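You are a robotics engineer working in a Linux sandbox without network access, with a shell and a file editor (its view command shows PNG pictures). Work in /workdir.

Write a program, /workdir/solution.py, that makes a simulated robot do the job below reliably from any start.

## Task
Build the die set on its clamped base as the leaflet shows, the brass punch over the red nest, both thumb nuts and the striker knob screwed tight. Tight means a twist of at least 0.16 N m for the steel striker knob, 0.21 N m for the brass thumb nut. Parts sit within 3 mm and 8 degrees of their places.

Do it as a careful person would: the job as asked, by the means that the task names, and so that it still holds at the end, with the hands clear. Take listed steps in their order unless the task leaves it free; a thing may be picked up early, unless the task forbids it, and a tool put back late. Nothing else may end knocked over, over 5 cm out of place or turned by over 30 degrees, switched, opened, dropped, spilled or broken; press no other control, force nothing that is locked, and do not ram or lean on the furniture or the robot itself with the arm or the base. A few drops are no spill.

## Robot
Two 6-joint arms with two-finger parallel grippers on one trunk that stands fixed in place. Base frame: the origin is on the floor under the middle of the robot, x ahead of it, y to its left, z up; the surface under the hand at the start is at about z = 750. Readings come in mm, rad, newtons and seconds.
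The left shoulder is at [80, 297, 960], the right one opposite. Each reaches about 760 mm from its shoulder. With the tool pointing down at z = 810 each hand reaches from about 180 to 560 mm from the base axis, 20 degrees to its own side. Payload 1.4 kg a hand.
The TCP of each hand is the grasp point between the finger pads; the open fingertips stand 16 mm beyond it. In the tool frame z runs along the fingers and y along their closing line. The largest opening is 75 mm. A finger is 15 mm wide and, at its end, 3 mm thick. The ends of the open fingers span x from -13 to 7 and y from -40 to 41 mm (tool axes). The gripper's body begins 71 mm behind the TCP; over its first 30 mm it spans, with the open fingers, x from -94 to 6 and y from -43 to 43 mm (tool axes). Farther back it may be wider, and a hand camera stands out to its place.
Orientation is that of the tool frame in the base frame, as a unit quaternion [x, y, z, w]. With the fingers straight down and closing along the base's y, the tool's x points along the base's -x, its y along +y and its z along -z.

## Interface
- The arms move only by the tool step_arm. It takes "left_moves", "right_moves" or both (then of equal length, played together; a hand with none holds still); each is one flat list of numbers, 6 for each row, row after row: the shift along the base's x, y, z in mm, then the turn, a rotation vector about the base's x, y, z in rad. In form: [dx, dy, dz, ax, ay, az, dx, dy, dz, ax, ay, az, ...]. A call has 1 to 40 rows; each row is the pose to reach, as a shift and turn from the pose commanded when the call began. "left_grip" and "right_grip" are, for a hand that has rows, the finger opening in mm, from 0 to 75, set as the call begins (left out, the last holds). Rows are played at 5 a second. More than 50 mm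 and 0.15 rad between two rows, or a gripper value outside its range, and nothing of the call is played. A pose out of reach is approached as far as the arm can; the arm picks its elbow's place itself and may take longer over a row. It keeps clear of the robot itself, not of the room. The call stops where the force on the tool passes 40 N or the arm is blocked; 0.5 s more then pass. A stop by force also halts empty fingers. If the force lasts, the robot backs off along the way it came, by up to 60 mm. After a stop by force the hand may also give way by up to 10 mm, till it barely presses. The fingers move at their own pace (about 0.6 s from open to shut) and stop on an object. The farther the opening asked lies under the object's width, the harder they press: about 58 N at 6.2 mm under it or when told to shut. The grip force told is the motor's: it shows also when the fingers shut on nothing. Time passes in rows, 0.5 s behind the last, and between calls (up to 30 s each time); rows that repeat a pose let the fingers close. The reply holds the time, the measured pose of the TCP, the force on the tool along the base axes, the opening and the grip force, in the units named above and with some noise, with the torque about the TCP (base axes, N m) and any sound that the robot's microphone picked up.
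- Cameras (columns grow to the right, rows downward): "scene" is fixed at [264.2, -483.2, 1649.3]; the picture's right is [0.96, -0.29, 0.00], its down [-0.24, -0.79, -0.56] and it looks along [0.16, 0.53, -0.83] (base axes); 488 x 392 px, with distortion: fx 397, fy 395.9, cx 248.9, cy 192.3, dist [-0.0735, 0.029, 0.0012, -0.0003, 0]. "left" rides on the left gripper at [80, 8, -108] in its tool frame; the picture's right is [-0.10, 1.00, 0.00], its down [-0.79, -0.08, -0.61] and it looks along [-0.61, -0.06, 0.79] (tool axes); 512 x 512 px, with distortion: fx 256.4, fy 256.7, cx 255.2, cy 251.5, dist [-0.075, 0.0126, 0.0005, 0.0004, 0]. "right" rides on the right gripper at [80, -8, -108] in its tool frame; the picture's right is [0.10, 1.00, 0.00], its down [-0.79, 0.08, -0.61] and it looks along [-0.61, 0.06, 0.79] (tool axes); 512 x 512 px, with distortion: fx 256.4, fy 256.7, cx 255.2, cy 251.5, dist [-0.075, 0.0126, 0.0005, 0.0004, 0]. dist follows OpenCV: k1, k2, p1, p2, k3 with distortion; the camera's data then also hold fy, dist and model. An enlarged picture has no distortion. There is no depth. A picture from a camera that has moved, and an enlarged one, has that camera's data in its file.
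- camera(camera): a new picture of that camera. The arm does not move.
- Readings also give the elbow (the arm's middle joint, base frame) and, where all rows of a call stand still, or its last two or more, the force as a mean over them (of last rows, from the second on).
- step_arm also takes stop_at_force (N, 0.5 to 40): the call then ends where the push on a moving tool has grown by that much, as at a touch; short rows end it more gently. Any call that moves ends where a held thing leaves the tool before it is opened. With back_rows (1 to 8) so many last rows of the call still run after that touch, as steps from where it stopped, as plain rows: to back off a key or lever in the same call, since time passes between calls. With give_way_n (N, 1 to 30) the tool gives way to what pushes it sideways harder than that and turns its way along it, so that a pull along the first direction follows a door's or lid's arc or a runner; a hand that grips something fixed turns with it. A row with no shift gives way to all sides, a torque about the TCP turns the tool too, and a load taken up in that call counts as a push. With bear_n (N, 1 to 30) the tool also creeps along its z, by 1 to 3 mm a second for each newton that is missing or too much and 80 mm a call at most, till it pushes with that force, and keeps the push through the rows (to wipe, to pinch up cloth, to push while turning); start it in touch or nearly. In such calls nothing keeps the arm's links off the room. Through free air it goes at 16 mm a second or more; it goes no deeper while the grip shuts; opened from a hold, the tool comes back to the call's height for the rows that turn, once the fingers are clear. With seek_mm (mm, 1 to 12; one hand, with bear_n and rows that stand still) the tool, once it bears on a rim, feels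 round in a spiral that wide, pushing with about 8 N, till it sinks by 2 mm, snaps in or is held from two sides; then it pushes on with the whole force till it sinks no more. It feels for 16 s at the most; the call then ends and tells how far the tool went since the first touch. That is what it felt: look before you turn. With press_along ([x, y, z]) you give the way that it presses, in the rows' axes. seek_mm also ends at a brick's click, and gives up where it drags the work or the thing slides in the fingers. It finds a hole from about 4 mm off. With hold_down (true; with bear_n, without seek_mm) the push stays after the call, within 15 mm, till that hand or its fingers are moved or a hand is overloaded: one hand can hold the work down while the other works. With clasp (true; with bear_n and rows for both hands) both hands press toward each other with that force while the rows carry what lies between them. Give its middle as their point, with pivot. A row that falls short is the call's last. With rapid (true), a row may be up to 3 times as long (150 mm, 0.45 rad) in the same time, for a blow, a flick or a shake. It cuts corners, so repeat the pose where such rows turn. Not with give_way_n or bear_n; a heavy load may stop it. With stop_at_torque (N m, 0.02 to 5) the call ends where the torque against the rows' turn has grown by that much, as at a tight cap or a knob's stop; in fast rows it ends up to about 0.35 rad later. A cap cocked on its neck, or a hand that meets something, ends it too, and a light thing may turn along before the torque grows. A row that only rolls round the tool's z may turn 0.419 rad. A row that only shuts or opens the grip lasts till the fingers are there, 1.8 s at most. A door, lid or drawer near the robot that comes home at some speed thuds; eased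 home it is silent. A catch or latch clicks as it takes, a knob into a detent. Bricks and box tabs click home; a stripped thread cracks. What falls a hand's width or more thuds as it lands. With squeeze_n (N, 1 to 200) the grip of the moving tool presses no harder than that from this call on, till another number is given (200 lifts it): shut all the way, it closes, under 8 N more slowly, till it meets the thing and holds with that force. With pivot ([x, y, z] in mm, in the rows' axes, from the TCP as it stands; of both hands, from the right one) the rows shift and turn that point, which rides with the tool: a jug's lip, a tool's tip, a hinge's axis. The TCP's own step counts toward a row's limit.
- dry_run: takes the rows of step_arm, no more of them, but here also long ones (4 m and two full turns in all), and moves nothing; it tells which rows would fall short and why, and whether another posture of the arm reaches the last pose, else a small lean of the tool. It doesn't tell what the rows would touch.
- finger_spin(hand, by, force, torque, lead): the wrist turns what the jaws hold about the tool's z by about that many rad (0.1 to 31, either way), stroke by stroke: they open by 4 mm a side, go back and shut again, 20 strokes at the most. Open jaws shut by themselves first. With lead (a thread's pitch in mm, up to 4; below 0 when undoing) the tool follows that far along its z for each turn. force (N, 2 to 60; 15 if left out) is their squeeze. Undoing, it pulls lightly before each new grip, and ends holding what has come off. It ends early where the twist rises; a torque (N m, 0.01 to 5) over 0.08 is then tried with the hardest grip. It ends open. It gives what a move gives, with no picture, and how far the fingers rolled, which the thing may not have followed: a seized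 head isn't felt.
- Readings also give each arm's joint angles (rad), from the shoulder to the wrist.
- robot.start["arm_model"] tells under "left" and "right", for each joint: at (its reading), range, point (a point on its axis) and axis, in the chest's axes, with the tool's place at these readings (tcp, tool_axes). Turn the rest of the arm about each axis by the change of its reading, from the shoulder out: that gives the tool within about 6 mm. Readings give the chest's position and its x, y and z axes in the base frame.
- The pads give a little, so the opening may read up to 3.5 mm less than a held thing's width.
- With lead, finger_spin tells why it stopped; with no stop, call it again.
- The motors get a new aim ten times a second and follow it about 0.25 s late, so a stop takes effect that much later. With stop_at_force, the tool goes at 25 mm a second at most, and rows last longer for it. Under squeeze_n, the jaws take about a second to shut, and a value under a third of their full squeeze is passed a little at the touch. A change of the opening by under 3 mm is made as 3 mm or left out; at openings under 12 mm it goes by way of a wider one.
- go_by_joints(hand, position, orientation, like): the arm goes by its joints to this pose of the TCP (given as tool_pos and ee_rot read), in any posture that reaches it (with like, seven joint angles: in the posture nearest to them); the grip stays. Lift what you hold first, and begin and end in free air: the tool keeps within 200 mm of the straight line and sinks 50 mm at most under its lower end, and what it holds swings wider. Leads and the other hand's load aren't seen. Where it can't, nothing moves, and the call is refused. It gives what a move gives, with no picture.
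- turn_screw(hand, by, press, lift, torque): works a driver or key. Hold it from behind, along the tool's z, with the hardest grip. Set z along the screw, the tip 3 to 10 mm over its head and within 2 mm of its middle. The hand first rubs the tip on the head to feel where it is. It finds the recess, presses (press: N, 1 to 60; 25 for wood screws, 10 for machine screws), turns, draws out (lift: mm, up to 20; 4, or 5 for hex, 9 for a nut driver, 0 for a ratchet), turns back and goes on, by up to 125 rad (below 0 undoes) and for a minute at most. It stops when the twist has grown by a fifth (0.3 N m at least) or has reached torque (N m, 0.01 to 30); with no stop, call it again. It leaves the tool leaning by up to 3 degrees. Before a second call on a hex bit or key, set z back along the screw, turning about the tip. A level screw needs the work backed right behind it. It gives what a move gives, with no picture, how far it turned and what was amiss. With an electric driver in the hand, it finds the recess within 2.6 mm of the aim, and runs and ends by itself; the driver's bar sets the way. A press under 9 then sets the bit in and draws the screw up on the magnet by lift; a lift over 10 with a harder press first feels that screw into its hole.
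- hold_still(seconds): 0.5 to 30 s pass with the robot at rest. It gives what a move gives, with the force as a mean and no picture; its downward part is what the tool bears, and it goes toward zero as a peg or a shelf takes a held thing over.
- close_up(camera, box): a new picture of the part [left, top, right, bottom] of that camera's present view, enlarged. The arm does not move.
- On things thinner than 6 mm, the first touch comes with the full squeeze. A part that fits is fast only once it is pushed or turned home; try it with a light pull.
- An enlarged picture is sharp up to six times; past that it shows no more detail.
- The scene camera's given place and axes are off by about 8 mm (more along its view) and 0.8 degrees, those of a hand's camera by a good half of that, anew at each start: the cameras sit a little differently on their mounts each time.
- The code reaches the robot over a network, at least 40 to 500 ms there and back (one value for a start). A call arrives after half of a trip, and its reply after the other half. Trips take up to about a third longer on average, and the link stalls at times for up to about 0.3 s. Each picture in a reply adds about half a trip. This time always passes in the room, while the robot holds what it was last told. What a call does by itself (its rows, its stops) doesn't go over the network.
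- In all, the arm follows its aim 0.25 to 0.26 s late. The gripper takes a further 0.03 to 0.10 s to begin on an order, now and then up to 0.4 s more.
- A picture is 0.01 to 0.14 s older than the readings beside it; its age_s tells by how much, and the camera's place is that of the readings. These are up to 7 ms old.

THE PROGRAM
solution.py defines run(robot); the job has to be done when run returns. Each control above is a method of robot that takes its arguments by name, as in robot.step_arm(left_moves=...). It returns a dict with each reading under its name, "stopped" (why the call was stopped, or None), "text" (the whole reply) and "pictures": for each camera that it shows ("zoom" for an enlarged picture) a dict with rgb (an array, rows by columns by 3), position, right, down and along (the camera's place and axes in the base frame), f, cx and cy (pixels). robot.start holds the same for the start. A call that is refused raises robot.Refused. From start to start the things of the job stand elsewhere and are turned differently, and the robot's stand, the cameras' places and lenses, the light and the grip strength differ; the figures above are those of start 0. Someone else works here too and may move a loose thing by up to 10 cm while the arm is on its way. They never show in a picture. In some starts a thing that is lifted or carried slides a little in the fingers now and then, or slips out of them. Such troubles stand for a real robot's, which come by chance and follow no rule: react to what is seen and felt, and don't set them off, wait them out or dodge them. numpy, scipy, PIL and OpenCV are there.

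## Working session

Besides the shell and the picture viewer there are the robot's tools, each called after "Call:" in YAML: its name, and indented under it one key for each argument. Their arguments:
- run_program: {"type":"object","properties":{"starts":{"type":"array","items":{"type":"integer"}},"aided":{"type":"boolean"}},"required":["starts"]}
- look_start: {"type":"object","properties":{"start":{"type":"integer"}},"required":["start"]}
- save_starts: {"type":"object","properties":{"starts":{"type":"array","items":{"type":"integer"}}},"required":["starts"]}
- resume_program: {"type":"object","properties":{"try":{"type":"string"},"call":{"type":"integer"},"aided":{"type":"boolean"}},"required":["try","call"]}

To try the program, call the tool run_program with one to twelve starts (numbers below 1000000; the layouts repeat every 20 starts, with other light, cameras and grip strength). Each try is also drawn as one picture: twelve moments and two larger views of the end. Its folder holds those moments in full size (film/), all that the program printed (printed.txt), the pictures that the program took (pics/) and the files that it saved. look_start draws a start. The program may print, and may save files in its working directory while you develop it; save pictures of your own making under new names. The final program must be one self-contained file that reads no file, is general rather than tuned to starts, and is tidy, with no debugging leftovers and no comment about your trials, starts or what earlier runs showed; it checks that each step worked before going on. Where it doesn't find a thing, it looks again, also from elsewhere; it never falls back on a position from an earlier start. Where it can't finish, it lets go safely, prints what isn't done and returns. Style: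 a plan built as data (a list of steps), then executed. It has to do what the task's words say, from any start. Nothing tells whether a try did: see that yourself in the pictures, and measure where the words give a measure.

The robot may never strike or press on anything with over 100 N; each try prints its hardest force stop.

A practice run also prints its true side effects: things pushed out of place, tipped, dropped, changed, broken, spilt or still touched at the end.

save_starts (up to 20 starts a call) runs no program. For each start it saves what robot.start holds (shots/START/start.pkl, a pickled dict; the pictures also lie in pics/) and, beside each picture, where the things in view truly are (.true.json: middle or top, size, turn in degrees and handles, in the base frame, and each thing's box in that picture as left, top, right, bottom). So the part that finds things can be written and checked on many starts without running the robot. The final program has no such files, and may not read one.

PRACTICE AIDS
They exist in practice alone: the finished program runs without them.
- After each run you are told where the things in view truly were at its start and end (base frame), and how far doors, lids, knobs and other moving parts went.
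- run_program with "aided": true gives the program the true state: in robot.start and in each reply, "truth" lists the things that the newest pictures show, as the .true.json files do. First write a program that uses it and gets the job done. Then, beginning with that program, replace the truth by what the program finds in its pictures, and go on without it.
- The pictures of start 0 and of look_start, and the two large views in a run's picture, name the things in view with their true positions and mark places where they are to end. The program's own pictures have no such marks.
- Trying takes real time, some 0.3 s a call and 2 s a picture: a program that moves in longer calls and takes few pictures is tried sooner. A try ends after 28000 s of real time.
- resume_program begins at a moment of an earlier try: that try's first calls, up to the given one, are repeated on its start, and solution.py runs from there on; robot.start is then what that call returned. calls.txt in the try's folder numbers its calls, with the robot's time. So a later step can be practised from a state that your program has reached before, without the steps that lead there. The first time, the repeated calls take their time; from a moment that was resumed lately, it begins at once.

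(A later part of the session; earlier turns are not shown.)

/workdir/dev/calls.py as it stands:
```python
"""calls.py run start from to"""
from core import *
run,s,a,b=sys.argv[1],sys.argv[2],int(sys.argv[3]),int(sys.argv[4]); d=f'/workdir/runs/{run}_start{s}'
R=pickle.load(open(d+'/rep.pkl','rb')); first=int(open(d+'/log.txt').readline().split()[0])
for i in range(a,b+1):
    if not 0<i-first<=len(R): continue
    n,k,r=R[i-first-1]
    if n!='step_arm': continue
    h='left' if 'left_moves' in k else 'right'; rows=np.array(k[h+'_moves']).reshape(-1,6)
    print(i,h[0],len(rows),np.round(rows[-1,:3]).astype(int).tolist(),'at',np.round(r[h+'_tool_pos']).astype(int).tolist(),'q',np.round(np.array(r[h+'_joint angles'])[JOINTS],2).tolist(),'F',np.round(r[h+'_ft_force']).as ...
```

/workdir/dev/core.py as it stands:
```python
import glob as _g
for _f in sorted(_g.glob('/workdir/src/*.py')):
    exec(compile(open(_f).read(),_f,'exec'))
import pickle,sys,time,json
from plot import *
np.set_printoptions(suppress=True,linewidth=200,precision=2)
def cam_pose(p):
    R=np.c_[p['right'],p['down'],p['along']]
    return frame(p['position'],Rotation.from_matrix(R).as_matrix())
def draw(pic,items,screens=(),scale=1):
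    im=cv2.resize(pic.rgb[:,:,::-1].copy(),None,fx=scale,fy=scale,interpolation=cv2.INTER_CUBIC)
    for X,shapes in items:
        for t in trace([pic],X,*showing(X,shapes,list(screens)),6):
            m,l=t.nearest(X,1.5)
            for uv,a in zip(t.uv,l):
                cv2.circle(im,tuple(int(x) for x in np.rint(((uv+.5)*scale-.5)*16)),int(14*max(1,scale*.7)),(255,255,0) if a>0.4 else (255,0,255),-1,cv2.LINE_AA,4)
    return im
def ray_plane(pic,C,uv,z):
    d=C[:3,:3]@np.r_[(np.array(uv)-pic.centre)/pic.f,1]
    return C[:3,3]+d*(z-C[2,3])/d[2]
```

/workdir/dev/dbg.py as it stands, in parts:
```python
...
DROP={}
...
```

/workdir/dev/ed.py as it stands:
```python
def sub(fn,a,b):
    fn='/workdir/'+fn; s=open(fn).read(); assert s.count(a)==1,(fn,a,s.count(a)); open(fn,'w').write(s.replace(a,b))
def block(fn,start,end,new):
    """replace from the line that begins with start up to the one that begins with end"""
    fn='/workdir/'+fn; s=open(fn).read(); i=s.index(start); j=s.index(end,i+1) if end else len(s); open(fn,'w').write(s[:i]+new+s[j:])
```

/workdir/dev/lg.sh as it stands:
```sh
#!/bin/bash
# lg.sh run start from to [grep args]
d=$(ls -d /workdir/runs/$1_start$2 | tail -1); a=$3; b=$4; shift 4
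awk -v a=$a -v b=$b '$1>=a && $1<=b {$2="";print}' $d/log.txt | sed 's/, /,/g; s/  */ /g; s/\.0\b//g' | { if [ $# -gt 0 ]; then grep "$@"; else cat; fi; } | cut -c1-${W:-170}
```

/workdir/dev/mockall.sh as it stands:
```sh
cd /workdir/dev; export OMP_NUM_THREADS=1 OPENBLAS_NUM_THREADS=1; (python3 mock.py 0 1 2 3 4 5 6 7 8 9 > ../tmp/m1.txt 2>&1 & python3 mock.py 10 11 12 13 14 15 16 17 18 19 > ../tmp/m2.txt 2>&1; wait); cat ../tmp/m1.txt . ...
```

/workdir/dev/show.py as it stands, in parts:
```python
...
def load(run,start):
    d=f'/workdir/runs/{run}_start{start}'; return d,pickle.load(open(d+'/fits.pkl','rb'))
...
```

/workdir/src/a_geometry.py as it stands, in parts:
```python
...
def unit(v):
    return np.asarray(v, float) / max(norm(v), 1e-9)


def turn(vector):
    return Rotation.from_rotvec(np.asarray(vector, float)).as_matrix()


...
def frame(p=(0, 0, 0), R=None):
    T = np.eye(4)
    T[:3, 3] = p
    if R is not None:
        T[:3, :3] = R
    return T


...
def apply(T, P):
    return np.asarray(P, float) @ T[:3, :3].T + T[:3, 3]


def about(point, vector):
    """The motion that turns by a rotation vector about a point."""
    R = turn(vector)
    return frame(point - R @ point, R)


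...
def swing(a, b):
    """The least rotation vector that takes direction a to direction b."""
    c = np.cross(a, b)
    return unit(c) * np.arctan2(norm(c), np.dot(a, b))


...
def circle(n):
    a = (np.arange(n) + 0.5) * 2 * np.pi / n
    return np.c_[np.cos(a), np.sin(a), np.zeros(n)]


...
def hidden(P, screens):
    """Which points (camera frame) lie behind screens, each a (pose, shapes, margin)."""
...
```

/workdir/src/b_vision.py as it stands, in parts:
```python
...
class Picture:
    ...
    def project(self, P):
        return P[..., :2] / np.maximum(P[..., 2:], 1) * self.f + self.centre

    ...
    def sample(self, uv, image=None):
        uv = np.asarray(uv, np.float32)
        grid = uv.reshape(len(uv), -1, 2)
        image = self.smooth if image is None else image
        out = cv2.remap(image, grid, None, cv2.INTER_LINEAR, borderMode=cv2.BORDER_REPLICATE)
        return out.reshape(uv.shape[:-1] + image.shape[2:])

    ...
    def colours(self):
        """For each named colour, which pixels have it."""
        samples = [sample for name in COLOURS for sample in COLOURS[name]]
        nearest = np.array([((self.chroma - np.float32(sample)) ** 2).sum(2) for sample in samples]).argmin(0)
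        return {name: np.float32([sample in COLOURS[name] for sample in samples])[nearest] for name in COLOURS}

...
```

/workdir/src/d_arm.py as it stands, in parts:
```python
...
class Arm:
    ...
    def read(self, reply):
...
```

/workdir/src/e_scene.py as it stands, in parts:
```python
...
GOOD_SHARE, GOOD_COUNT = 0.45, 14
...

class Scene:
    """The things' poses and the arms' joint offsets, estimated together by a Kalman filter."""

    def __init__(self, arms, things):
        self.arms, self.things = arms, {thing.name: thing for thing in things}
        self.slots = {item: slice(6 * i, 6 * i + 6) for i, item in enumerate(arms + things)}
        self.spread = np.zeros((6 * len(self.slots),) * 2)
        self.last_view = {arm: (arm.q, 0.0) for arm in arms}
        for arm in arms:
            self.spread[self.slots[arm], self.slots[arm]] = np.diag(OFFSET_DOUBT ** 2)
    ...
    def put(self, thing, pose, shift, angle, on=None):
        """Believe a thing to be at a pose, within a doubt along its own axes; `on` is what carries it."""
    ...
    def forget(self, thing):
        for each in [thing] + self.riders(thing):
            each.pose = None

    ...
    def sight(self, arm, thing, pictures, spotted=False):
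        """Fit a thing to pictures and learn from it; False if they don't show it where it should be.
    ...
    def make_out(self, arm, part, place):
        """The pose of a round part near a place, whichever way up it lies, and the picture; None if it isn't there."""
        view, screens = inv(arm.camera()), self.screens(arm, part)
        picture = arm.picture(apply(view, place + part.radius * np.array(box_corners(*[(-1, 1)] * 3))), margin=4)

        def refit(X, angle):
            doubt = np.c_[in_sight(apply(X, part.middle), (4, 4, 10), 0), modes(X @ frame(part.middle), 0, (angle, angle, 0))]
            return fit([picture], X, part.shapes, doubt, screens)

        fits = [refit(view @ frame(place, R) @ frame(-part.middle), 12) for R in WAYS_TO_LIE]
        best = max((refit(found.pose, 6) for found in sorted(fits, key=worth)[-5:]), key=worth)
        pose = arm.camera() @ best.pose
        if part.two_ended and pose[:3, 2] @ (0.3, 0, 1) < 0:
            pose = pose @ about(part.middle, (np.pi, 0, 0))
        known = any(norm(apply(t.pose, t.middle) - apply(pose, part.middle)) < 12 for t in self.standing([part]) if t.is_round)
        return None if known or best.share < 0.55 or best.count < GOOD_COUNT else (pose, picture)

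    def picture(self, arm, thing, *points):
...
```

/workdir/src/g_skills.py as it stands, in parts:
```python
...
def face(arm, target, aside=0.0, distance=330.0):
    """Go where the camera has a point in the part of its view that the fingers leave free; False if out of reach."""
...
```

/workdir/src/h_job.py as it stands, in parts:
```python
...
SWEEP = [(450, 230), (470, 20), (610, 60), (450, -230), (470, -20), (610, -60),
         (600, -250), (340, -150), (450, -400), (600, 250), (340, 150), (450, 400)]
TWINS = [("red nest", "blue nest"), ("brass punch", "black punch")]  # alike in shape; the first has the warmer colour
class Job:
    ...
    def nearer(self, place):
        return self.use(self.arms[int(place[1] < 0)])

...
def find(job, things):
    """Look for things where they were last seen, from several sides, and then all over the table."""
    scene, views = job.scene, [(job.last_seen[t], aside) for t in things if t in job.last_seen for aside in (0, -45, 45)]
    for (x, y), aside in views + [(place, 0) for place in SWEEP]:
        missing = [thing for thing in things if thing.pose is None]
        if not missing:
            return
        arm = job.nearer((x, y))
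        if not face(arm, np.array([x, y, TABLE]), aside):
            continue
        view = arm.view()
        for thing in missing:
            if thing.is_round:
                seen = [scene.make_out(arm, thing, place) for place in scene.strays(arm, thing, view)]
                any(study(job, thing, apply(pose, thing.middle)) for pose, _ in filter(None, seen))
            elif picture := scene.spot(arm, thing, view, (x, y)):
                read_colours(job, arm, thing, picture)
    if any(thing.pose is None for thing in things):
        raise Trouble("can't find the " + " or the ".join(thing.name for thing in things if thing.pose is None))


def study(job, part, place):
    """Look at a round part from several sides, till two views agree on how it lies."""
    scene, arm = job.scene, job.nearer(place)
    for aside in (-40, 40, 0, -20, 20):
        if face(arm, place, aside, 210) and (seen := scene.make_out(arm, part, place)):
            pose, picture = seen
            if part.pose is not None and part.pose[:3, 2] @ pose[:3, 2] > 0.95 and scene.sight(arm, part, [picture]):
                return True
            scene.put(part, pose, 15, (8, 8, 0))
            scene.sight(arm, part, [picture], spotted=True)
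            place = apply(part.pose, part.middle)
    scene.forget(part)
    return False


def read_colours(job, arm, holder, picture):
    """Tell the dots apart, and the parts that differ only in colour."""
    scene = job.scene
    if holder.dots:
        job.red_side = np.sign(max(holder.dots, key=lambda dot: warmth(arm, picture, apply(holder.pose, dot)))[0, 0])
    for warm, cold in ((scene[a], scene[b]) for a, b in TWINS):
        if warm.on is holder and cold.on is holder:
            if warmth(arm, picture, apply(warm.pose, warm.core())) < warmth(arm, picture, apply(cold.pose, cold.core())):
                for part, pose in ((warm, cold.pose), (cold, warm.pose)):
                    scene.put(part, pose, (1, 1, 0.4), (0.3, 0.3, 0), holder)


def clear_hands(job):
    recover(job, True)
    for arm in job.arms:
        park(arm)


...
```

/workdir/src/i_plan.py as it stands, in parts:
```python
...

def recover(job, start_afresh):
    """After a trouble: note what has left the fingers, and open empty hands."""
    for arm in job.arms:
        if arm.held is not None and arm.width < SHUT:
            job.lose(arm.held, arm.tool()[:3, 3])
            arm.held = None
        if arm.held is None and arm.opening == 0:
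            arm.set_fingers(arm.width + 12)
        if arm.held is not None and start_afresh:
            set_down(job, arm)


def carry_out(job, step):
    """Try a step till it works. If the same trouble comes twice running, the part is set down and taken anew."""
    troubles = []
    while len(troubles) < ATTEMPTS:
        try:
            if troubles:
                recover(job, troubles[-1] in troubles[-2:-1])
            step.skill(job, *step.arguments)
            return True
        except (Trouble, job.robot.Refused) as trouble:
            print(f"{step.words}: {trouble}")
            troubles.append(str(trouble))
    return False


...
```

```bash
cd /workdir/dev && python3 - <<'E'
from ed import *
sub('src/e_scene.py','''        return None if known or best.share < 0.55 or best.count < GOOD_COUNT else (pose, picture)
''','''        good = best.share > 0.55 and best.count > GOOD_COUNT and stands_out(picture, best.pose, part, screens)
        return (pose, picture) if good and not known else None
''')
sub('src/e_scene.py','''class Scene:
''','''def stands_out(picture, X, part, screens):
    """Whether a picture has a part's colour where it should lie (camera frame), and less of it round about."""
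    middle = apply(X, part.middle)
    inside = apply(X, part.middle + 0.8 * (part.skin - part.middle))
    inside = inside[~hidden(inside, screens)]
    around = apply(frame(middle, turn(swing(UP, unit(middle)))), circle(24) * (part.radius + 3))
    shares = [picture.sample(picture.project(P), picture.colours[part.colour]).mean() for P in (inside, around) if len(P)]
    return shares[0] > shares[-1] + 0.3


class Scene:
''')
block('src/h_job.py','def study(','def read_colours','''def study(job, part, place):
    """Look at a round part from several sides, till two views agree on how it lies."""
    scene, arm, poses = job.scene, job.nearer(place), []
    for aside in (-40, 40, 0, -20, 20):
        if face(arm, place, aside, 210) and (seen := scene.make_out(arm, part, place)):
            pose, picture = seen
            place = apply(pose, part.middle)
            for earlier in poses:
                if norm(apply(earlier, part.middle) - place) < 10 and earlier[:3, 2] @ pose[:3, 2] > 0.95:
                    scene.put(part, earlier, 5, (6, 6, 0))
                    if scene.sight(arm, part, [picture]):
                        return True
                    scene.forget(part)
            poses.append(pose)
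    return False


''')
sub('src/h_job.py','''    scene, views = job.scene, [(job.last_seen[t], aside) for t in things if t in job.last_seen for aside in (0, -45, 45)]
    for (x, y), aside in views + [(place, 0) for place in SWEEP]:
''','''    scene, last = job.scene, [job.last_seen[thing] for thing in things if thing in job.last_seen]
    sweep = sorted(SWEEP, key=lambda place: min((norm(place - seen) for seen in last), default=0))
    for (x, y), aside in [*itertools.product(last, (0, -45, 45)), *itertools.product(sweep, [0])]:
''')
sub('src/h_job.py','''(600, -250), (340, -150), (450, -400), (600, 250), (340, 150), (450, 400)]''','''(600, -250), (340, -150), (450, -400), (600, 250), (340, 150), (450, 400), (340, 360), (340, -360)]''')
# recover next to clear_hands
s=open('/workdir/src/i_plan.py').read(); i=s.index('def recover('); j=s.index('def carry_out'); rec=s[i:j]
open('/workdir/src/i_plan.py','w').write(s[:i]+s[j:])
sub('src/h_job.py','def clear_hands(job):',rec+'def clear_hands(job):')
E
bash mockall.sh 2>&1 | cut -c1-200
```

```text
0 894 388 ['OK'] ('49 39 20 35 19 30 29 44 30 21 20 30 40', {})
1 929 389 ['OK'] ('49 40 20 34 20 29 29 35 24 29 19 29 44', {})
2 899 387 ['OK'] ('49 39 19 35 19 30 29 34 25 29 20 30 25', {})
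3 899 389 ['OK'] ('49 39 20 35 19 30 29 44 39 29 19 30 50', {})
4 912 388 ['OK'] ('49 40 20 35 19 29 29 44 29 29 19 29 35', {})
5 922 389 ['OK'] ('49 40 20 34 19 30 29 44 34 29 19 30 44', {})
6 888 385 ['OK'] ('49 39 20 35 19 30 29 25 39 29 20 30 34', {})
7 880 386 ['OK'] ('49 39 20 35 20 30 29 35 24 29 20 30 44', {})
8 903 387 ['OK'] ('49 40 20 35 20 30 29 44 34 34 19 30 44', {})
9 883 384 ['OK'] ('49 40 20 35 20 30 29 25 29 29 20 30 25', {})
10 925 389 ['OK'] ('49 40 20 35 19 30 29 44 39 29 19 30 44', {})
11 935 390 ['OK'] ('49 40 20 34 19 30 29 34 49 29 19 30 44', {})
12 914 390 ['OK'] ('49 40 20 35 20 30 29 30 34 42 19 29 39', {})
13 892 387 ['OK'] ('49 40 20 35 20 30 29 40 29 29 19 30 40', {})
14 899 385 ['OK'] ('49 39 20 35 19 30 29 44 29 30 19 29 39', {})
15 908 389 ['OK'] ('49 39 30 44 25 39 19 34 39 19 24 44 35', {})
16 920 389 ['OK'] ('49 40 20 35 19 30 29 39 39 29 19 30 44', {})
17 927 388 ['OK'] ('49 40 20 34 20 29 29 39 29 25 19 29 40', {})
18 879 386 ['OK'] ('49 39 20 35 19 30 29 49 34 29 20 30 39', {})
19 910 391 ['OK'] ('49 40 20 34 19 30 29 29 24 29 20 30 54', {})
```

```bash
cd /workdir && cat > dev/e10.py <<'E'
import dbg,core
from core import *
NAMES=('red nest','blue nest','first spring','first bush','second bush','brass punch','black punch','first nut','knob')
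def run(robot,names=NAMES):
    rng=np.random.default_rng(int(abs(sum(robot.start['left_tool_pos'])+sum(robot.start['left_ft_force'])*7)*10))
    for n in names:
        if rng.random()<.7: dbg.DROP[n]=[rng.uniform(.02,.6)]
    dbg.run(robot)
E
cat solution.py
```

```text
import os, sys
os.environ['OMP_NUM_THREADS']=os.environ['OPENBLAS_NUM_THREADS']='1'
sys.path.insert(0,'/workdir/dev')
import e10
def run(robot): e10.run(robot)
```

Call:
run_program:
  starts: [0,2,5,8]
  aided: true

```text
start 0: the program ran to its end; ended at 884 s after 450 calls; force stops 0; side effects: none; picture: runs/025_start0/film.png
truly, at the start (base frame, mm): silver punch plate middle [475.0, -261.0, 772.0], turned -61.0 degrees; green backing plate middle [550.0, -220.0, 771.0], turned -61.0 degrees; red nest middle [406.0, 131.0, 771.0], turned -64.0 degrees; yellow die spring middle [469.0, 287.0, 789.0], turned -64.0 degrees; bronze bush middle [517.0, 181.0, 774.0], turned -64.0 degrees; brass punch middle [619.0, -8.0, 775.0], turned -85.0 degrees; blue nest middle [358.0, 232.0, 771.0], turned -64.0 degrees; yellow die spring middle [494.0, 235.0, 789.0], turned -64.0 degrees; bronze bush middle [463.0, 156.0, 774.0], turned -64.0 degrees; black punch middle [610.0, 101.0, 775.0], turned -85.0 degrees; steel striker knob middle [614.0, 47.0, 789.0], turned -85.0 degrees; brass thumb nut middle [413.0, 260.0, 766.0], turned -64.0 degrees; brass thumb nut middle [438.0, 208.0, 766.0], turned -64.0 degrees; plate rest middle [515.0, -239.0, 758.0], turned -61.0 degrees; wooden peg board middle [436.0, 207.0, 763.0], turned -64.0 degrees; steel weight middle [460.0, 434.0, 759.0], turned -90.0 degrees
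truly, at the end (base frame, mm): silver punch plate middle [484.0, 10.0, 842.0], turned 90.0 degrees; green backing plate middle [550.0, -220.0, 771.0], turned -61.0 degrees; red nest middle [484.0, 33.0, 772.0], turned 41.0 degrees; yellow die spring middle [484.0, 74.0, 798.0], turned -3.0 degrees; bronze bush middle [484.0, -54.0, 843.0], turned -163.0 degrees; brass punch middle [546.0, -16.0, 758.0], turned -87.0 degrees; blue nest middle [484.0, -13.0, 772.0], turned -40.0 degrees; yellow die spring middle [485.0, -54.0, 798.0], turned -47.0 degrees; bronze bush middle [484.0, 74.0, 843.0], turned -59.0 degrees; black punch middle [610.0, 101.0, 775.0], turned -85.0 degrees; steel striker knob middle [614.0, 47.0, 789.0], turned -85.0 degrees; brass thumb nut middle [412.0, 260.0, 766.0], turned -65.0 degrees; brass thumb nut middle [438.0, 208.0, 766.0], turned -64.0 degrees; steel weight middle [460.0, 434.0, 759.0], turned -90.0 degrees; wooden peg board middle [436.0, 207.0, 763.0], turned -64.0 degrees; steel weight middle [460.0, 490.0, 759.0], turned -90.0 degrees

start 2: the program ran to its end; ended at 810 s after 372 calls; force stops 0; side effects: tool bush was dropped, not set down; tool spring was dropped, not set down; picture: runs/025_start2/film.png
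truly, at the start (base frame, mm): silver punch plate middle [484.0, -225.0, 772.0], turned -105.0 degrees; green backing plate middle [566.0, -247.0, 771.0], turned -105.0 degrees; red nest middle [375.0, 193.0, 771.0], turned -82.0 degrees; yellow die spring middle [481.0, 324.0, 789.0], turned -82.0 degrees; bronze bush middle [496.0, 209.0, 774.0], turned -82.0 degrees; brass punch middle [608.0, 69.0, 775.0], turned -78.0 degrees; blue nest middle [359.0, 304.0, 771.0], turned -82.0 degrees; yellow die spring middle [490.0, 266.0, 789.0], turned -82.0 degrees; bronze bush middle [437.0, 200.0, 774.0], turned -82.0 degrees; black punch middle [587.0, 176.0, 775.0], turned -78.0 degrees; steel striker knob middle [597.0, 122.0, 789.0], turned -78.0 degrees; brass thumb nut middle [420.0, 315.0, 766.0], turned -82.0 degrees; brass thumb nut middle [428.0, 257.0, 766.0], turned -82.0 degrees; plate rest middle [527.0, -237.0, 758.0], turned -105.0 degrees; wooden peg board middle [426.0, 257.0, 763.0], turned -82.0 degrees; steel weight middle [460.0, 434.0, 759.0], turned -90.0 degrees
truly, at the end (base frame, mm): silver punch plate middle [484.0, -225.0, 772.0], turned -105.0 degrees; green backing plate middle [566.0, -247.0, 771.0], turned -105.0 degrees; red nest middle [485.0, 33.0, 772.0], turned 41.0 degrees; yellow die spring middle [484.0, 74.0, 798.0], turned 88.0 degrees; bronze bush middle [550.0, 201.0, 761.0], turned -11.0 degrees; brass punch middle [608.0, 69.0, 775.0], turned -79.0 degrees; blue nest middle [484.0, -13.0, 772.0], turned -113.0 degrees; yellow die spring middle [484.0, -54.0, 798.0], turned -18.0 degrees; bronze bush middle [484.0, 74.0, 843.0], turned -51.0 degrees; black punch middle [587.0, 176.0, 775.0], turned -79.0 degrees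; steel striker knob middle [598.0, 122.0, 789.0], turned -79.0 degrees; brass thumb nut middle [420.0, 315.0, 766.0], turned -82.0 degrees; brass thumb nut middle [428.0, 257.0, 766.0], turned -82.0 degrees; wooden peg board middle [426.0, 257.0, 763.0], turned -82.0 degrees; steel weight middle [460.0, 433.0, 759.0], turned -90.0 degrees; steel weight middle [469.0, 485.0, 759.0], turned -89.0 degrees

start 5: the program ran to its end; ended at 1301 s after 543 calls; force stops 0; side effects: tool spring was dropped, not set down; tool bush was dropped, not set down; tool bush was dropped, not set down; picture: runs/025_start5/film.png
truly, at the start (base frame, mm): silver punch plate middle [482.0, -190.0, 772.0], turned -95.0 degrees; green backing plate middle [567.0, -197.0, 771.0], turned -95.0 degrees; red nest middle [385.0, 231.0, 771.0], turned -99.0 degrees; yellow die spring middle [525.0, 325.0, 789.0], turned -99.0 degrees; bronze bush middle [506.0, 211.0, 774.0], turned -99.0 degrees; brass punch middle [647.0, -56.0, 775.0], turned -74.0 degrees; blue nest middle [402.0, 342.0, 771.0], turned -99.0 degrees; yellow die spring middle [516.0, 268.0, 789.0], turned -99.0 degrees; bronze bush middle [446.0, 220.0, 774.0], turned -99.0 degrees; black punch middle [617.0, 49.0, 775.0], turned -74.0 degrees; steel striker knob middle [632.0, -3.0, 789.0], turned -74.0 degrees; brass thumb nut middle [464.0, 334.0, 766.0], turned -99.0 degrees; brass thumb nut middle [455.0, 277.0, 766.0], turned -99.0 degrees; plate rest middle [527.0, -194.0, 758.0], turned -95.0 degrees; wooden peg board middle [453.0, 277.0, 763.0], turned -99.0 degrees; steel weight middle [460.0, 434.0, 759.0], turned -90.0 degrees
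truly, at the end (base frame, mm): silver punch plate middle [482.0, -190.0, 772.0], turned -95.0 degrees; green backing plate middle [567.0, -197.0, 771.0], turned -95.0 degrees; red nest middle [484.0, 33.0, 772.0], turned -114.0 degrees; yellow die spring middle [484.0, 74.0, 798.0], turned 64.0 degrees; bronze bush middle [344.0, 5.0, 765.0], turned -93.0 degrees; brass punch middle [647.0, -56.0, 775.0], turned -74.0 degrees; blue nest middle [484.0, -13.0, 772.0], turned 68.0 degrees; yellow die spring middle [484.0, -55.0, 798.0], turned -80.0 degrees; bronze bush middle [484.0, 74.0, 843.0], turned 136.0 degrees; black punch middle [617.0, 49.0, 775.0], turned -74.0 degrees; steel striker knob middle [632.0, -3.0, 789.0], turned -74.0 degrees; brass thumb nut middle [464.0, 334.0, 766.0], turned -99.0 degrees; brass thumb nut middle [455.0, 277.0, 766.0], turned -98.0 degrees; steel weight middle [460.0, 434.0, 759.0], turned -90.0 degrees; wooden peg board middle [453.0, 277.0, 763.0], turned -99.0 degrees; steel weight middle [460.0, 490.0, 759.0], turned -90.0 degrees

start 8: the program ran to its end; ended at 1504 s after 503 calls; force stops 0; side effects: tool nest on the floor; picture: runs/025_start8/film.png
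truly, at the start (base frame, mm): silver punch plate middle [489.0, -196.0, 772.0], turned -88.0 degrees; green backing plate middle [574.0, -193.0, 771.0], turned -88.0 degrees; red nest middle [369.0, 204.0, 771.0], turned -107.0 degrees; yellow die spring middle [521.0, 277.0, 789.0], turned -107.0 degrees; bronze bush middle [485.0, 166.0, 774.0], turned -107.0 degrees; brass punch middle [665.0, -51.0, 775.0], turned -61.0 degrees; blue nest middle [402.0, 311.0, 771.0], turned -107.0 degrees; yellow die spring middle [504.0, 221.0, 789.0], turned -107.0 degrees; bronze bush middle [428.0, 184.0, 774.0], turned -107.0 degrees; black punch middle [612.0, 45.0, 775.0], turned -61.0 degrees; steel striker knob middle [639.0, -3.0, 789.0], turned -61.0 degrees; brass thumb nut middle [462.0, 295.0, 766.0], turned -107.0 degrees; brass thumb nut middle [445.0, 239.0, 766.0], turned -107.0 degrees; plate rest middle [534.0, -194.0, 758.0], turned -88.0 degrees; wooden peg board middle [443.0, 240.0, 763.0], turned -107.0 degrees; steel weight middle [460.0, 434.0, 759.0], turned -90.0 degrees
truly, at the end (base frame, mm): silver punch plate middle [489.0, -196.0, 772.0], turned -88.0 degrees; green backing plate middle [574.0, -193.0, 771.0], turned -88.0 degrees; red nest middle [484.0, 32.0, 772.0], turned 11.0 degrees; yellow die spring middle [521.0, 277.0, 789.0], turned -107.0 degrees; bronze bush middle [485.0, 166.0, 774.0], turned -107.0 degrees; brass punch middle [665.0, -51.0, 775.0], turned -61.0 degrees; blue nest middle [-90.0, 501.0, 16.0], turned -61.0 degrees; yellow die spring middle [504.0, 221.0, 789.0], turned -107.0 degrees; bronze bush middle [428.0, 184.0, 774.0], turned -107.0 degrees; black punch middle [612.0, 45.0, 775.0], turned -61.0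 degrees; steel striker knob middle [639.0, -3.0, 789.0], turned -61.0 degrees; brass thumb nut middle [462.0, 295.0, 766.0], turned -107.0 degrees; brass thumb nut middle [445.0, 239.0, 766.0], turned -107.0 degrees; wooden peg board middle [443.0, 240.0, 763.0], turned -107.0 degrees; steel weight middle [460.0, 434.0, 759.0], turned -90.0 degrees; steel weight middle [460.0, 490.0, 759.0], turned -90.0 degrees
/workdir/src/b_vision.py:65: RuntimeWarning: overflow encountered in multiply
  return np.array([cv2.distanceTransform(np.uint8(~mask), cv2.DIST_L2, 3) for mask in masks]) * 2
```

```bash
cd /workdir && for s in 0 2 5 8; do echo == $s; W=150 dev/lg.sh 025 $s 0 9999 -E "DROP|PRINT|TRUTH|meeting|handed|set down|in part (9|[1-3][0-9])[0-9]|CRASH" | sed 's/PRINT [^:]*:/P/' | uniq -f1 | head -42; done
```

```text
== 0
61 TRUTH red nest [484,33,772] 41 0
105 TRUTH blue nest [484,-13,772] -40 0
121 DROP first spring [481.4,229.5,954.5]
124 P the first spring slipped out of the fingers
125 TRUTH yellow die spring [444,255,779] -54 72
132 grip first spring left head -26 tilt 8 bank 0 in part 279
142 meeting: giver left [0,-0.6,-0.8] taker [0.5,0.8,-0.1] head -180 tilt 34 bank 0
159 handed 19.5 head 179 tilt 34 bank 0
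193 TRUTH yellow die spring [484,74,798] -3 0
234 TRUTH yellow die spring [485,-54,798] -47 0
250 DROP first bush [466.5,141.7,927.4]
253 P the first bush slipped out of the fingers
254 TRUTH bronze bush [465,149,774] -63 0
296 TRUTH bronze bush [484,74,843] -59 0
311 P the second bush slipped out of the fingers
358 TRUTH bronze bush [484,-54,843] -163 0
401 TRUTH silver punch plate [484,10,842] 90 0
417 DROP brass punch [576.1,-26.3,951]
420 P the brass punch slipped out of the fingers
421 TRUTH brass punch [546,-16,758] -87 82
449 P no hand can take the brass punch to its place
450 P brass punch over the red nest; black punch over the blue nest; green plate on the posts; first thumb nut on its post; first thumb 
== 2
63 TRUTH red nest [485,33,772] 41 0
79 DROP blue nest [379.2,301.9,932.3]
82 P the blue nest slipped out of the fingers
83 TRUTH blue nest [383,289,771] -84 0
118 TRUTH blue nest [484,-13,772] -113 0
131 P the first spring slipped out of the fingers
151 DROP first spring [491.2,292,957.9]
154 P the first spring slipped out of the fingers
155 TRUTH yellow die spring [453,360,767] 159 77
162 grip first spring left head 30 tilt 34 bank -13 in part 250
172 meeting: giver left [-0.1,-0.8,-0.6] taker [0.2,1,-0.2] head -119 tilt 35 bank 0
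173 P a pose is out of reach
173 meeting: giver left [-0.1,-0.8,-0.6] taker [0.2,1,-0.2] head -119 tilt 35 bank 0
173 P a pose is out of reach
179 TRUTH yellow die spring [330,-11,760] 135 90
180 set down [340.7,0.6,804.1]
189 grip first spring left head -133 tilt 30 bank 0 in part 240
199 meeting: giver left [-0.1,-0.7,-0.7] taker [0.8,0.4,-0.4] head 59 tilt 35 bank 0
218 handed 20.9 head 59 tilt 35 bank 0
244 TRUTH yellow die spring [484,74,798] 87 180
285 TRUTH yellow die spring [484,-54,798] -18 0
324 TRUTH bronze bush [484,74,843] -51 0
339 P the second bush slipped out of the fingers
340 TRUTH bronze bush [502,216,774] -74 0
359 DROP second bush [493.8,140.3,937.6]
362 P the second bush slipped out of the fingers
363 TRUTH bronze bush [550,201,761] -11 98
370 P no hand can take the second bush to its place
372 P second bush on its spring; silver plate on the bushes; brass punch over the red nest; black punch over the blue nest; green plate 
== 5
42 DROP red nest [387.9,229.7,981.6]
45 P the red nest slipped out of the fingers
46 TRUTH red nest [379,232,771] -98 0
82 TRUTH red nest [484,33,772] -114 0
88 TRUTH blue nest [414,314,771] -96 0
90 P the blue nest isn't where it was
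111 DROP blue nest [436.1,245.5,926.3]
114 P the blue nest slipped out of the fingers
115 TRUTH blue nest [415,273,771] -176 0
153 TRUTH blue nest [484,-13,772] 68 0
169 DROP first spring [489.5,191.3,958.2]
172 P the first spring slipped out of the fingers
173 TRUTH yellow die spring [441,195,769] -90 90
180 grip first spring left head 0 tilt 52 bank -20 in part 140
190 meeting: giver left [0.8,-0.5,-0.2] taker [0.1,0.9,-0.5] head -50 tilt 35 bank 0
207 handed 20.1 head -49 tilt 34 bank 0
293 DROP first bush [446.3,168.6,929.1]
296 P the first bush slipped out of the fingers
304 grip first bush left head -139 tilt 31 bank -1 in part 229
314 meeting: giver left [-0,-0.9,-0.5] taker [0.8,0.6,-0.3] head 70 tilt 30 bank 0
315 P a pose is out of reach
315 meeting: giver left [-0,-0.9,-0.5] taker [0.8,0.6,-0.3] head 70 tilt 30 bank 0
315 P a pose is out of reach
324 set down [341.7,-4.6,815.5]
337 grip first bush left head 49 tilt 9 bank 0 in part 190
347 meeting: giver left [0.5,-0.8,-0.2] taker [-0.1,0.8,-0.5] head -80 tilt 50 bank 0
365 handed 16.7 head -80 tilt 50 bank 0
392 TRUTH yellow die spring [484,74,798] 64 180
392 TRUTH yellow die spring [484,-55,798] -80 0
393 TRUTH bronze bush [484,74,843] 136 0
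410 DROP second bush [493.2,134.4,937.7]
413 P the second bush slipped out of the fingers
414 TRUTH bronze bush [469,234,770] -179 98
421 grip second bush left head -72 tilt 43 bank -16 in part 140
431 meeting: giver left [0.3,-1,-0.1] taker [0.4,0.9,-0.3] head 59 tilt 15 bank 0
432 P a pose is out of reach
432 meeting: giver left [0.3,-1,-0.1] taker [0.4,0.9,-0.3] head 59 tilt 15 bank 0
432 P a pose is out of reach
439 TRUTH bronze bush [344,-16,761] 155 98
440 set down [342.2,-4.4,805.4]
451 grip second bush right head 55 tilt 26 bank -16 in part 239
461 meeting: giver right [-0.1,0.9,-0.5] taker [0.8,-0.5,-0.3] head -70 tilt 30 bank 0
== 8
63 TRUTH red nest [484,32,772] 11 0
79 DROP blue nest [408.5,254.1,931.2]
82 P the blue nest slipped out of the fingers
83 TRUTH blue nest [-90,501,16] -61 90
142 P can't find the blue nest
503 P blue nest in the pocket by the blue dot; first spring on its post; second spring on its post; first bush on its spring; second bus
```

```bash
cd /workdir && python3 dev/calls.py 025 0 306 313 | cut -c1-160; W=200 dev/lg.sh 025 0 305 325 | head -20;  python3 dev/calls.py 025 2 126 132 | cut -c1-160; W=200 dev/lg.sh 025 2 126 140 | head -12; python3 dev/calls.py 025 2 334 340 | cut -c1-160; W=200 dev/lg.sh 025 2 334 345 | head
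```

```text
307 l 6 [-1, 0, -21] at [517, 189, 788] q [0.14, 0.94, 1.22, 0.97, 1.05, -1.48] F [-3, 0, 2] w 31.6 
308 l 1 [0, 0, 0] at [517, 188, 788] q [0.14, 0.94, 1.22, 0.97, 1.05, -1.48] F [-1, 0, 2] w 16.9 
309 l 9 [-2, -1, 42] at [516, 189, 823] q [0.14, 0.9, 1.15, 1.09, 1.05, -1.48] F [0, 0, -3] w 16.9 
311 l 12 [-17, 6, 118] at [512, 189, 860] q [0.14, 0.84, 1.11, 1.18, 1.04, -1.47] F [1, 0, 0] w 0.0 stopped in row 5 (
312 l 1 [0, 0, 0] at [512, 189, 860] q [0.14, 0.84, 1.11, 1.18, 1.04, -1.47] F [-3, -1, -1] w 12.0 
313 l 11 [-2, 0, 54] at [511, 188, 915] q [0.14, 0.83, 0.92, 1.4, 1.04, -1.47] F [-7, 1, -2] w 12.0 
306 fit#96 l second bush share 0.93 n 149 moved [-0.7,0.2,0.3] [0,0,0] r [98]
310 fit#97 l held second bush share 0.92 n 109 moved [0.4,-0.3,0.4] [-0.1,0.1,0] r [99]
310 picked 16.9 off [0.3,-0,-0.4] [0,0.1,0.2]
311 !! step_arm stopped in row 5 (left hand): the held thing left the tool; the comman []
311 PRINT second bush on its spring: the second bush slipped out of the fingers
315 strays#98 second bush [[519,171,768]] r 100 [([519,182,774],-66,0),([484,74,843],-59,0)]
316 out#99 l second bush True at [519,171,768] -> [521,171,774] axis [0,-0,1] 0.84/116 r 101
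318 out#100 l second bush True at [521,171,774] -> [521,170,774] axis [0,0,1] 0.88/133 r 102
320 out#101 l second bush True at [521,170,774] -> [522,173,774] axis [0,0,1] 0.85/121 r 103
320 fit#102 l second bush share 0.85 n 147 moved [-2.5,-1.6,0.4] [-0.1,-0.1,0.1] r [103]
320 grip second bush left head 45 tilt 29 bank 0 in part 30
323 fit#103 l second bush share 0.85 n 140 moved [2.5,0.5,-0.5] [-0,-0.2,-0.2] r [104]
325 fit#104 l second bush share 0.86 n 138 moved [-0.1,-0.3,-0.1] [0,-0,0] r [105]
127 l 5 [-1, 1, -9] at [480, 334, 841] q [-0.12, 0.68, 1.46, 1.04, 1.21, -1.66] F [-2, 0, 2] w 35.9 
129 l 6 [0, 0, -22] at [480, 334, 820] q [-0.12, 0.7, 1.5, 0.97, 1.21, -1.66] F [-1, 0, 3] w 35.9 
130 l 1 [0, 0, 0] at [479, 334, 819] q [-0.12, 0.7, 1.51, 0.96, 1.21, -1.66] F [5, 1, 3] w 20.6 
131 l 9 [-1, 0, 40] at [480, 333, 853] q [-0.12, 0.66, 1.44, 1.07, 1.21, -1.66] F [1, 0, -1] w 0.0 stopped in row 8 (
132 l 1 [0, 0, 0] at [480, 333, 853] q [-0.12, 0.66, 1.44, 1.07, 1.21, -1.66] F [-2, 0, -2] w 12.1 
126 fit#46 l first spring share 0.79 n 99 moved [-0.7,0.2,0.9] [0,-0.1,0] r [49]
128 fit#47 l first spring share 0.8 n 100 moved [-1.1,0.2,-0] [0,-0,0] r [50]
131 !! step_arm stopped in row 8 (left hand): the held thing left the tool; the comman []
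131 PRINT first spring on its post: the first spring slipped out of the fingers
135 strays#48 first spring [[485,331,770]] r 51 [([481,325,789],-62,0),([490,266,789],-82,0)]
136 out#49 l first spring True at [485,331,770] -> [476,331,793] axis [0,-0.01,1] 0.83/82 axis [-0,0.01,-1] 0.83/82 r 52
138 out#50 l first spring True at [476,331,793] -> [478,331,793] axis [0,0,-1] 0.85/87 axis [-0,-0,1] 0.84/86 r 53
140 out#51 l first spring True at [478,331,793] -> [478,333,792] axis [-0,-0.01,1] 0.82/79 axis [0,0.01,-1] 0.81/78 r 54
140 fit#52 l first spring share 0.81 n 101 moved [-2.2,0.5,-0.8] [0.1,0.7,0] r [54]
140 grip first spring left head -89 tilt 19 bank 0 in part 19
335 l 6 [0, 0, -21] at [495, 218, 791] q [0.08, 0.85, 1.39, 0.95, 1.03, -1.64] F [0, 1, 2] w 32.0 
336 l 1 [0, 0, 0] at [495, 218, 791] q [0.08, 0.85, 1.39, 0.95, 1.03, -1.64] F [-6, 0, 3] w 16.8 
337 l 9 [-1, 0, 41] at [494, 217, 826] q [0.08, 0.79, 1.34, 1.05, 1.03, -1.64] F [0, -1, -4] w 16.8 
339 l 12 [-9, 2, 118] at [486, 219, 946] q [0.08, 0.69, 1.03, 1.47, 1.03, -1.64] F [-2, 0, -4] w 0.0 stopped in row 12 
340 l 1 [0, 0, 0] at [486, 219, 945] q [0.08, 0.69, 1.03, 1.47, 1.03, -1.64] F [0, -1, -1] w 12.1 
334 fit#116 l second bush share 0.93 n 150 moved [0.6,-0.4,0.1] [-0,0,-0] r [110]
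338 fit#117 l held second bush share 0.91 n 108 moved [0.7,-0.1,-0.3] [0.1,-0.1,0] r [111]
338 picked 16.8 off [0.2,0.1,-0.1] [-0,0.1,-0]
339 !! step_arm stopped in row 12 (left hand): the held thing left the tool; the comma ['heard: thud']
339 PRINT second bush on its spring: the second bush slipped out of the fingers
340 TRUTH bronze bush [502,216,774] -74 0
342 strays#118 second bush [[497,223,769]] r 112 [([502,216,774],-74,0),([484,74,843],-51,0)]
343 out#119 l second bush True at [497,223,769] -> [499,223,774] axis [0.01,-0.01,1] 0.87/130 r 113
345 out#120 l second bush True at [499,223,774] -> [499,221,775] axis [0,-0,1] 0.91/140 r 114
```

```bash
cd /workdir && W=200 dev/lg.sh 025 5 461 9999 -v "fit#" | head -30; W=200 dev/lg.sh 025 0 420 450 -v "fit#" | head -12;  W=200 dev/lg.sh 025 2 362 372 -v "fit#" | head -8
```

```text
461 picked 22.8 off [0.6,-0.6,1.1] [-0.1,0.2,-0.1]
461 meeting: giver right [-0.1,0.9,-0.5] taker [0.8,-0.5,-0.3] head -70 tilt 30 bank 0
462 PRINT second bush on its spring: a pose is out of reach
465 down 8 True miss [0.1,0.1,8.5] F [-1,-0.5,1.9]
466 down 4 True miss [-0.1,0.6,4.2] F [-3.7,-4.3,2.2]
467 down 1 True miss [-0.9,0.9,1.3] F [-1.3,-1.6,2]
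468 down -2 True miss [1.1,0.7,0.1] F [-1.8,-1.7,5]
469 down -5 False miss [1.2,0.7,-0.3] F [-2.8,-0.7,7.7]
470 TRUTH bronze bush [350,-129,761] 171 99
471 set down [340.7,-118.9,799.2]
474 strays#151 second bush [[342,-137,763]] r 145 [([350,-129,761],171,99),([484,74,843],136,0)]
475 out#152 r second bush True at [342,-137,763] -> [345,-139,764] axis [-0.03,-0.99,-0.16] 0.84/78 r 146
477 out#153 r second bush True at [345,-139,764] -> [346,-140,764] axis [-0.03,-0.99,-0.16] 0.88/101 r 147
479 out#154 r second bush True at [346,-140,764] -> [346,-138,763] axis [-0.03,-0.99,-0.17] 0.83/97 axis [-1,0.01,-0.08] 0.48/-6 r 148
479 grip second bush right head 70 tilt 30 bank -4 in part 229
489 picked 22.4 off [0.6,0,0.6] [0.2,0.9,0.1]
489 meeting: giver right [-0.2,0.9,-0.4] taker [0.9,-0.5,-0.2] head -90 tilt 29 bank 0
490 PRINT second bush on its spring: a pose is out of reach
494 down 8 True miss [1.3,-0.5,7.8] F [0.1,-0.2,2.3]
495 down 4 True miss [1.3,-0.9,3.8] F [0.4,1.3,1.5]
496 down 1 True miss [1.1,0.5,2.2] F [-1.5,-0.3,3.4]
497 down -2 False miss [-1.2,2.5,1.6] F [-2.7,-4.4,7.2]
498 TRUTH bronze bush [350,9,765] 48 180
499 set down [340.9,2.3,813.1]
503 strays#159 second bush [[353,-8,763]] r 152 [([350,9,765],48,180),([484,74,843],136,0)]
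504 out#160 l second bush False at [353,-8,763] -> [348,-2,768] axis [0,-0.01,-1] 0.81/65 axis [0.41,-0.16,-0.9] 0.54/6 r 153
506 strays#161 second bush [] r 154 [([350,9,765],48,180),([484,74,843],136,0)]
508 strays#162 second bush [[344,-3,762]] r 155 [([350,9,765],48,180),([484,74,843],136,0)]
509 out#163 l second bush True at [344,-3,762] -> [349,-3,768] axis [-0,-0.01,-1] 0.80/69 r 156
512 out#164 r second bush True at [349,-3,768] -> [349,1,768] axis [-0.01,0.01,-1] 0.80/63 axis [0.43,0.14,-0.89] 0.56/7 r 157
420 PRINT brass punch over the red nest: the brass punch slipped out of the fingers
421 TRUTH brass punch [546,-16,758] -87 82
423 strays#130 brass punch [[745,-272,758],[752,-179,758]] r 128 [([546,-16,758],-87,82)]
424 out#131 r brass punch True at [745,-272,758] -> [738,-267,762] axis [-0.68,0.24,0.69] 0.61/17 axis [0.54,-0.06,0.84] 0.46/-10 r 129
425 out#132 r brass punch True at [752,-179,758] -> [720,-173,782] axis [-0.77,0.12,0.63] 0.70/31 axis [-0.62,0.06,-0.78] 0.49/-3 r 130
427 out#133 r brass punch False at [738,-267,762] -> [746,-270,738] axis [-0.05,-1,-0.03] 0.57/14 axis [0.64,-0.05,0.77] 0.46/-9 r 131
429 out#134 r brass punch True at [720,-173,782] -> [728,-163,769] axis [-0.64,-0.08,0.76] 0.62/19 axis [0.62,0.03,-0.78] 0.43/-11 r 132
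433 strays#135 brass punch [] r 133 [([546,-16,758],-87,82)]
435 strays#136 brass punch [[735,-156,760],[540,-33,760]] r 134 [([546,-16,758],-87,82)]
436 out#137 r brass punch True at [735,-156,760] -> [734,-157,758] axis [-0.59,-0.19,0.79] 0.58/12 axis [-0.78,-0.53,0.33] 0.53/6 r 135
437 out#138 r brass punch True at [540,-33,760] -> [542,-29,756] axis [-0.98,-0.16,0.14] 0.86/84 axis [-0.94,0.23,-0.25] 0.74/43 r 136
439 out#139 r brass punch False at [542,-29,756] -> [542,-29,756] axis [0,-0,-1] 0.00/0 axis [0.32,-0.56,-0.77] 0.00/0 r 137
362 PRINT second bush on its spring: the second bush slipped out of the fingers
363 TRUTH bronze bush [550,201,761] -11 98
365 strays#126 second bush [[546,207,762]] r 119 [([550,201,761],-11,98),([484,74,843],-51,0)]
366 out#127 l second bush True at [546,207,762] -> [547,209,764] axis [0.07,0.99,-0.14] 0.84/91 axis [-0.01,-1,0.08] 0.45/-14 r 120
368 out#128 l second bush True at [547,209,764] -> [547,212,763] axis [0.06,0.99,-0.15] 0.82/91 r 121
370 out#129 l second bush True at [547,212,763] -> [548,211,764] axis [0.06,0.99,-0.14] 0.79/81 axis [0.93,0.16,0.34] 0.47/-8 r 122
370 PRINT second bush on its spring: no hand can take the second bush to its place
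370 PRINT second bush on its spring: no hand can take the second bush to its place
```

```bash
cd /workdir && W=200 dev/lg.sh 025 0 436 450 | tail -8; W=200 dev/lg.sh 025 5 512 9999 -v "fit#" | head -12; python3 dev/show.py 025 2 500 129 >/dev/null; cp tmp/m.png tmp/a.png; python3 dev/show.py 025 0 500 r133 r134 138; python3 -c "
import cv2,numpy as np
a=cv2.imread('/workdir/tmp/a.png'); b=cv2.imread('/workdir/tmp/m.png'); r=cv2.resize(cv2.imread('/workdir/runs/025_start2/raw/119.jpg')[::-1,::-1],(500,500))
cv2.imwrite('/workdir/tmp/m.png',cv2.resize(np.hstack([r,b[:500,500:1500]]),None,fx=.8,fy=.8))"
```

```text
449 PRINT brass punch over the red nest: no hand can take the brass punch to its place
449 PRINT brass punch over the red nest: no hand can take the brass punch to its place
449 PRINT brass punch over the red nest: no hand can take the brass punch to its place
449 PRINT brass punch over the red nest: no hand can take the brass punch to its place
449 PRINT brass punch over the red nest: no hand can take the brass punch to its place
449 PRINT brass punch over the red nest: no hand can take the brass punch to its place
449 STEP 18 hands clear cpu 161
450 PRINT Not done: brass punch over the red nest; black punch over the blue nest; green plate on the posts; first thumb nut on its post; first thumb nut tight; second thumb nut on its post; second th
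512 out#164 r second bush True at [349,-3,768] -> [349,1,768] axis [-0.01,0.01,-1] 0.80/63 axis [0.43,0.14,-0.89] 0.56/7 r 157
514 out#165 r second bush False at [349,1,768] -> [350,1,768] axis [-0.01,0.02,-1] 0.78/59 r 158
516 out#166 r second bush True at [349,1,768] -> [348,1,768] axis [-0.01,0.01,-1] 0.81/62 axis [0.33,0.39,-0.86] 0.65/28 r 159
516 grip second bush left head 50 tilt 10 bank 0 in part 190
526 picked 22.8 off [-0.9,0,-0.5] [0.1,0.1,0.1]
526 meeting: giver left [0.4,-0.9,-0] taker [-0,0.9,-0.4] head 40 tilt 34 bank 0
529 PRINT second bush on its spring: the left arm didn't get where it was sent (row 9 (row 9: joint 5 at its end (1 is at the shoulder); short by 4 mm and 0.017 rad))
529 meeting: giver left [0.4,-0.9,-0] taker [-0,0.9,-0.4] head 40 tilt 34 bank 0
530 PRINT second bush on its spring: the left arm didn't get where it was sent (row 2 (row 2: joint 5 at its end (1 is at the shoulder); short by 3 mm and 0.017 rad))
530 meeting: giver left [0.4,-0.9,-0] taker [-0,0.9,-0.4] head 40 tilt 34 bank 0
531 PRINT second bush on its spring: the left arm didn't get where it was sent (row 3 (row 3: joint 5 at its end (1 is at the shoulder); short by 4 mm and 0.017 rad))
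531 STEP 18 hands clear cpu 296
```

View /workdir/tmp/m.png

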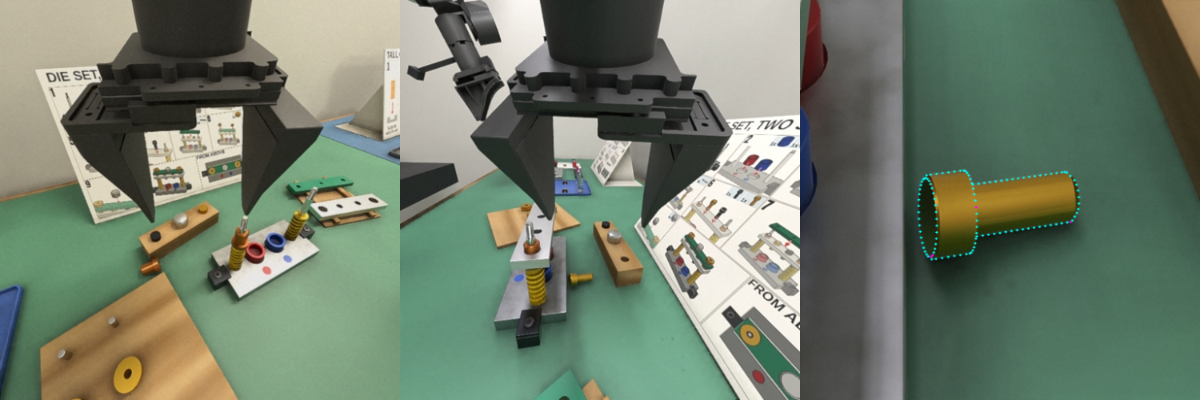

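```bash
cd /workdir/dev && cat > t36.py <<'E'
from core import *
ims=[]
for n in (0,3,7,11,15,18):
    s=pickle.load(open(f'/workdir/shots/{n}/start.pkl','rb')); p=s['pictures']['scene']; C=cam_pose(p)
    xs=np.arange(150,950,2.); ys=np.arange(700,-600,-2.)
    P=apply(inv(C),np.stack(np.meshgrid(xs,ys,[750.]),-1)[:,:,0]); f=P[...,:2]/P[...,2:]; r2=(f**2).sum(-1,keepdims=True)
    uv=f*(1-.0735*r2+.029*r2**2)*p['f']+(p['cx'],p['cy'])
    im=cv2.remap(p['rgb'][:,:,::-1],np.float32(uv),None,cv2.INTER_LINEAR)
    for x in (300,500,700): cv2.line(im,((x-150)//2,0),((x-150)//2,650),(0,0,255),1)
    for y in (-400,0,400): cv2.line(im,(0,(700-y)//2),(400,(700-y)//2),(0,0,255),1)
    ims.append(im)
cv2.imwrite('/workdir/tmp/m.png',cv2.resize(np.hstack(ims),None,fx=.65,fy=.65,interpolation=cv2.INTER_AREA))
E
python3 t36.py
```

```text
(no output)
```

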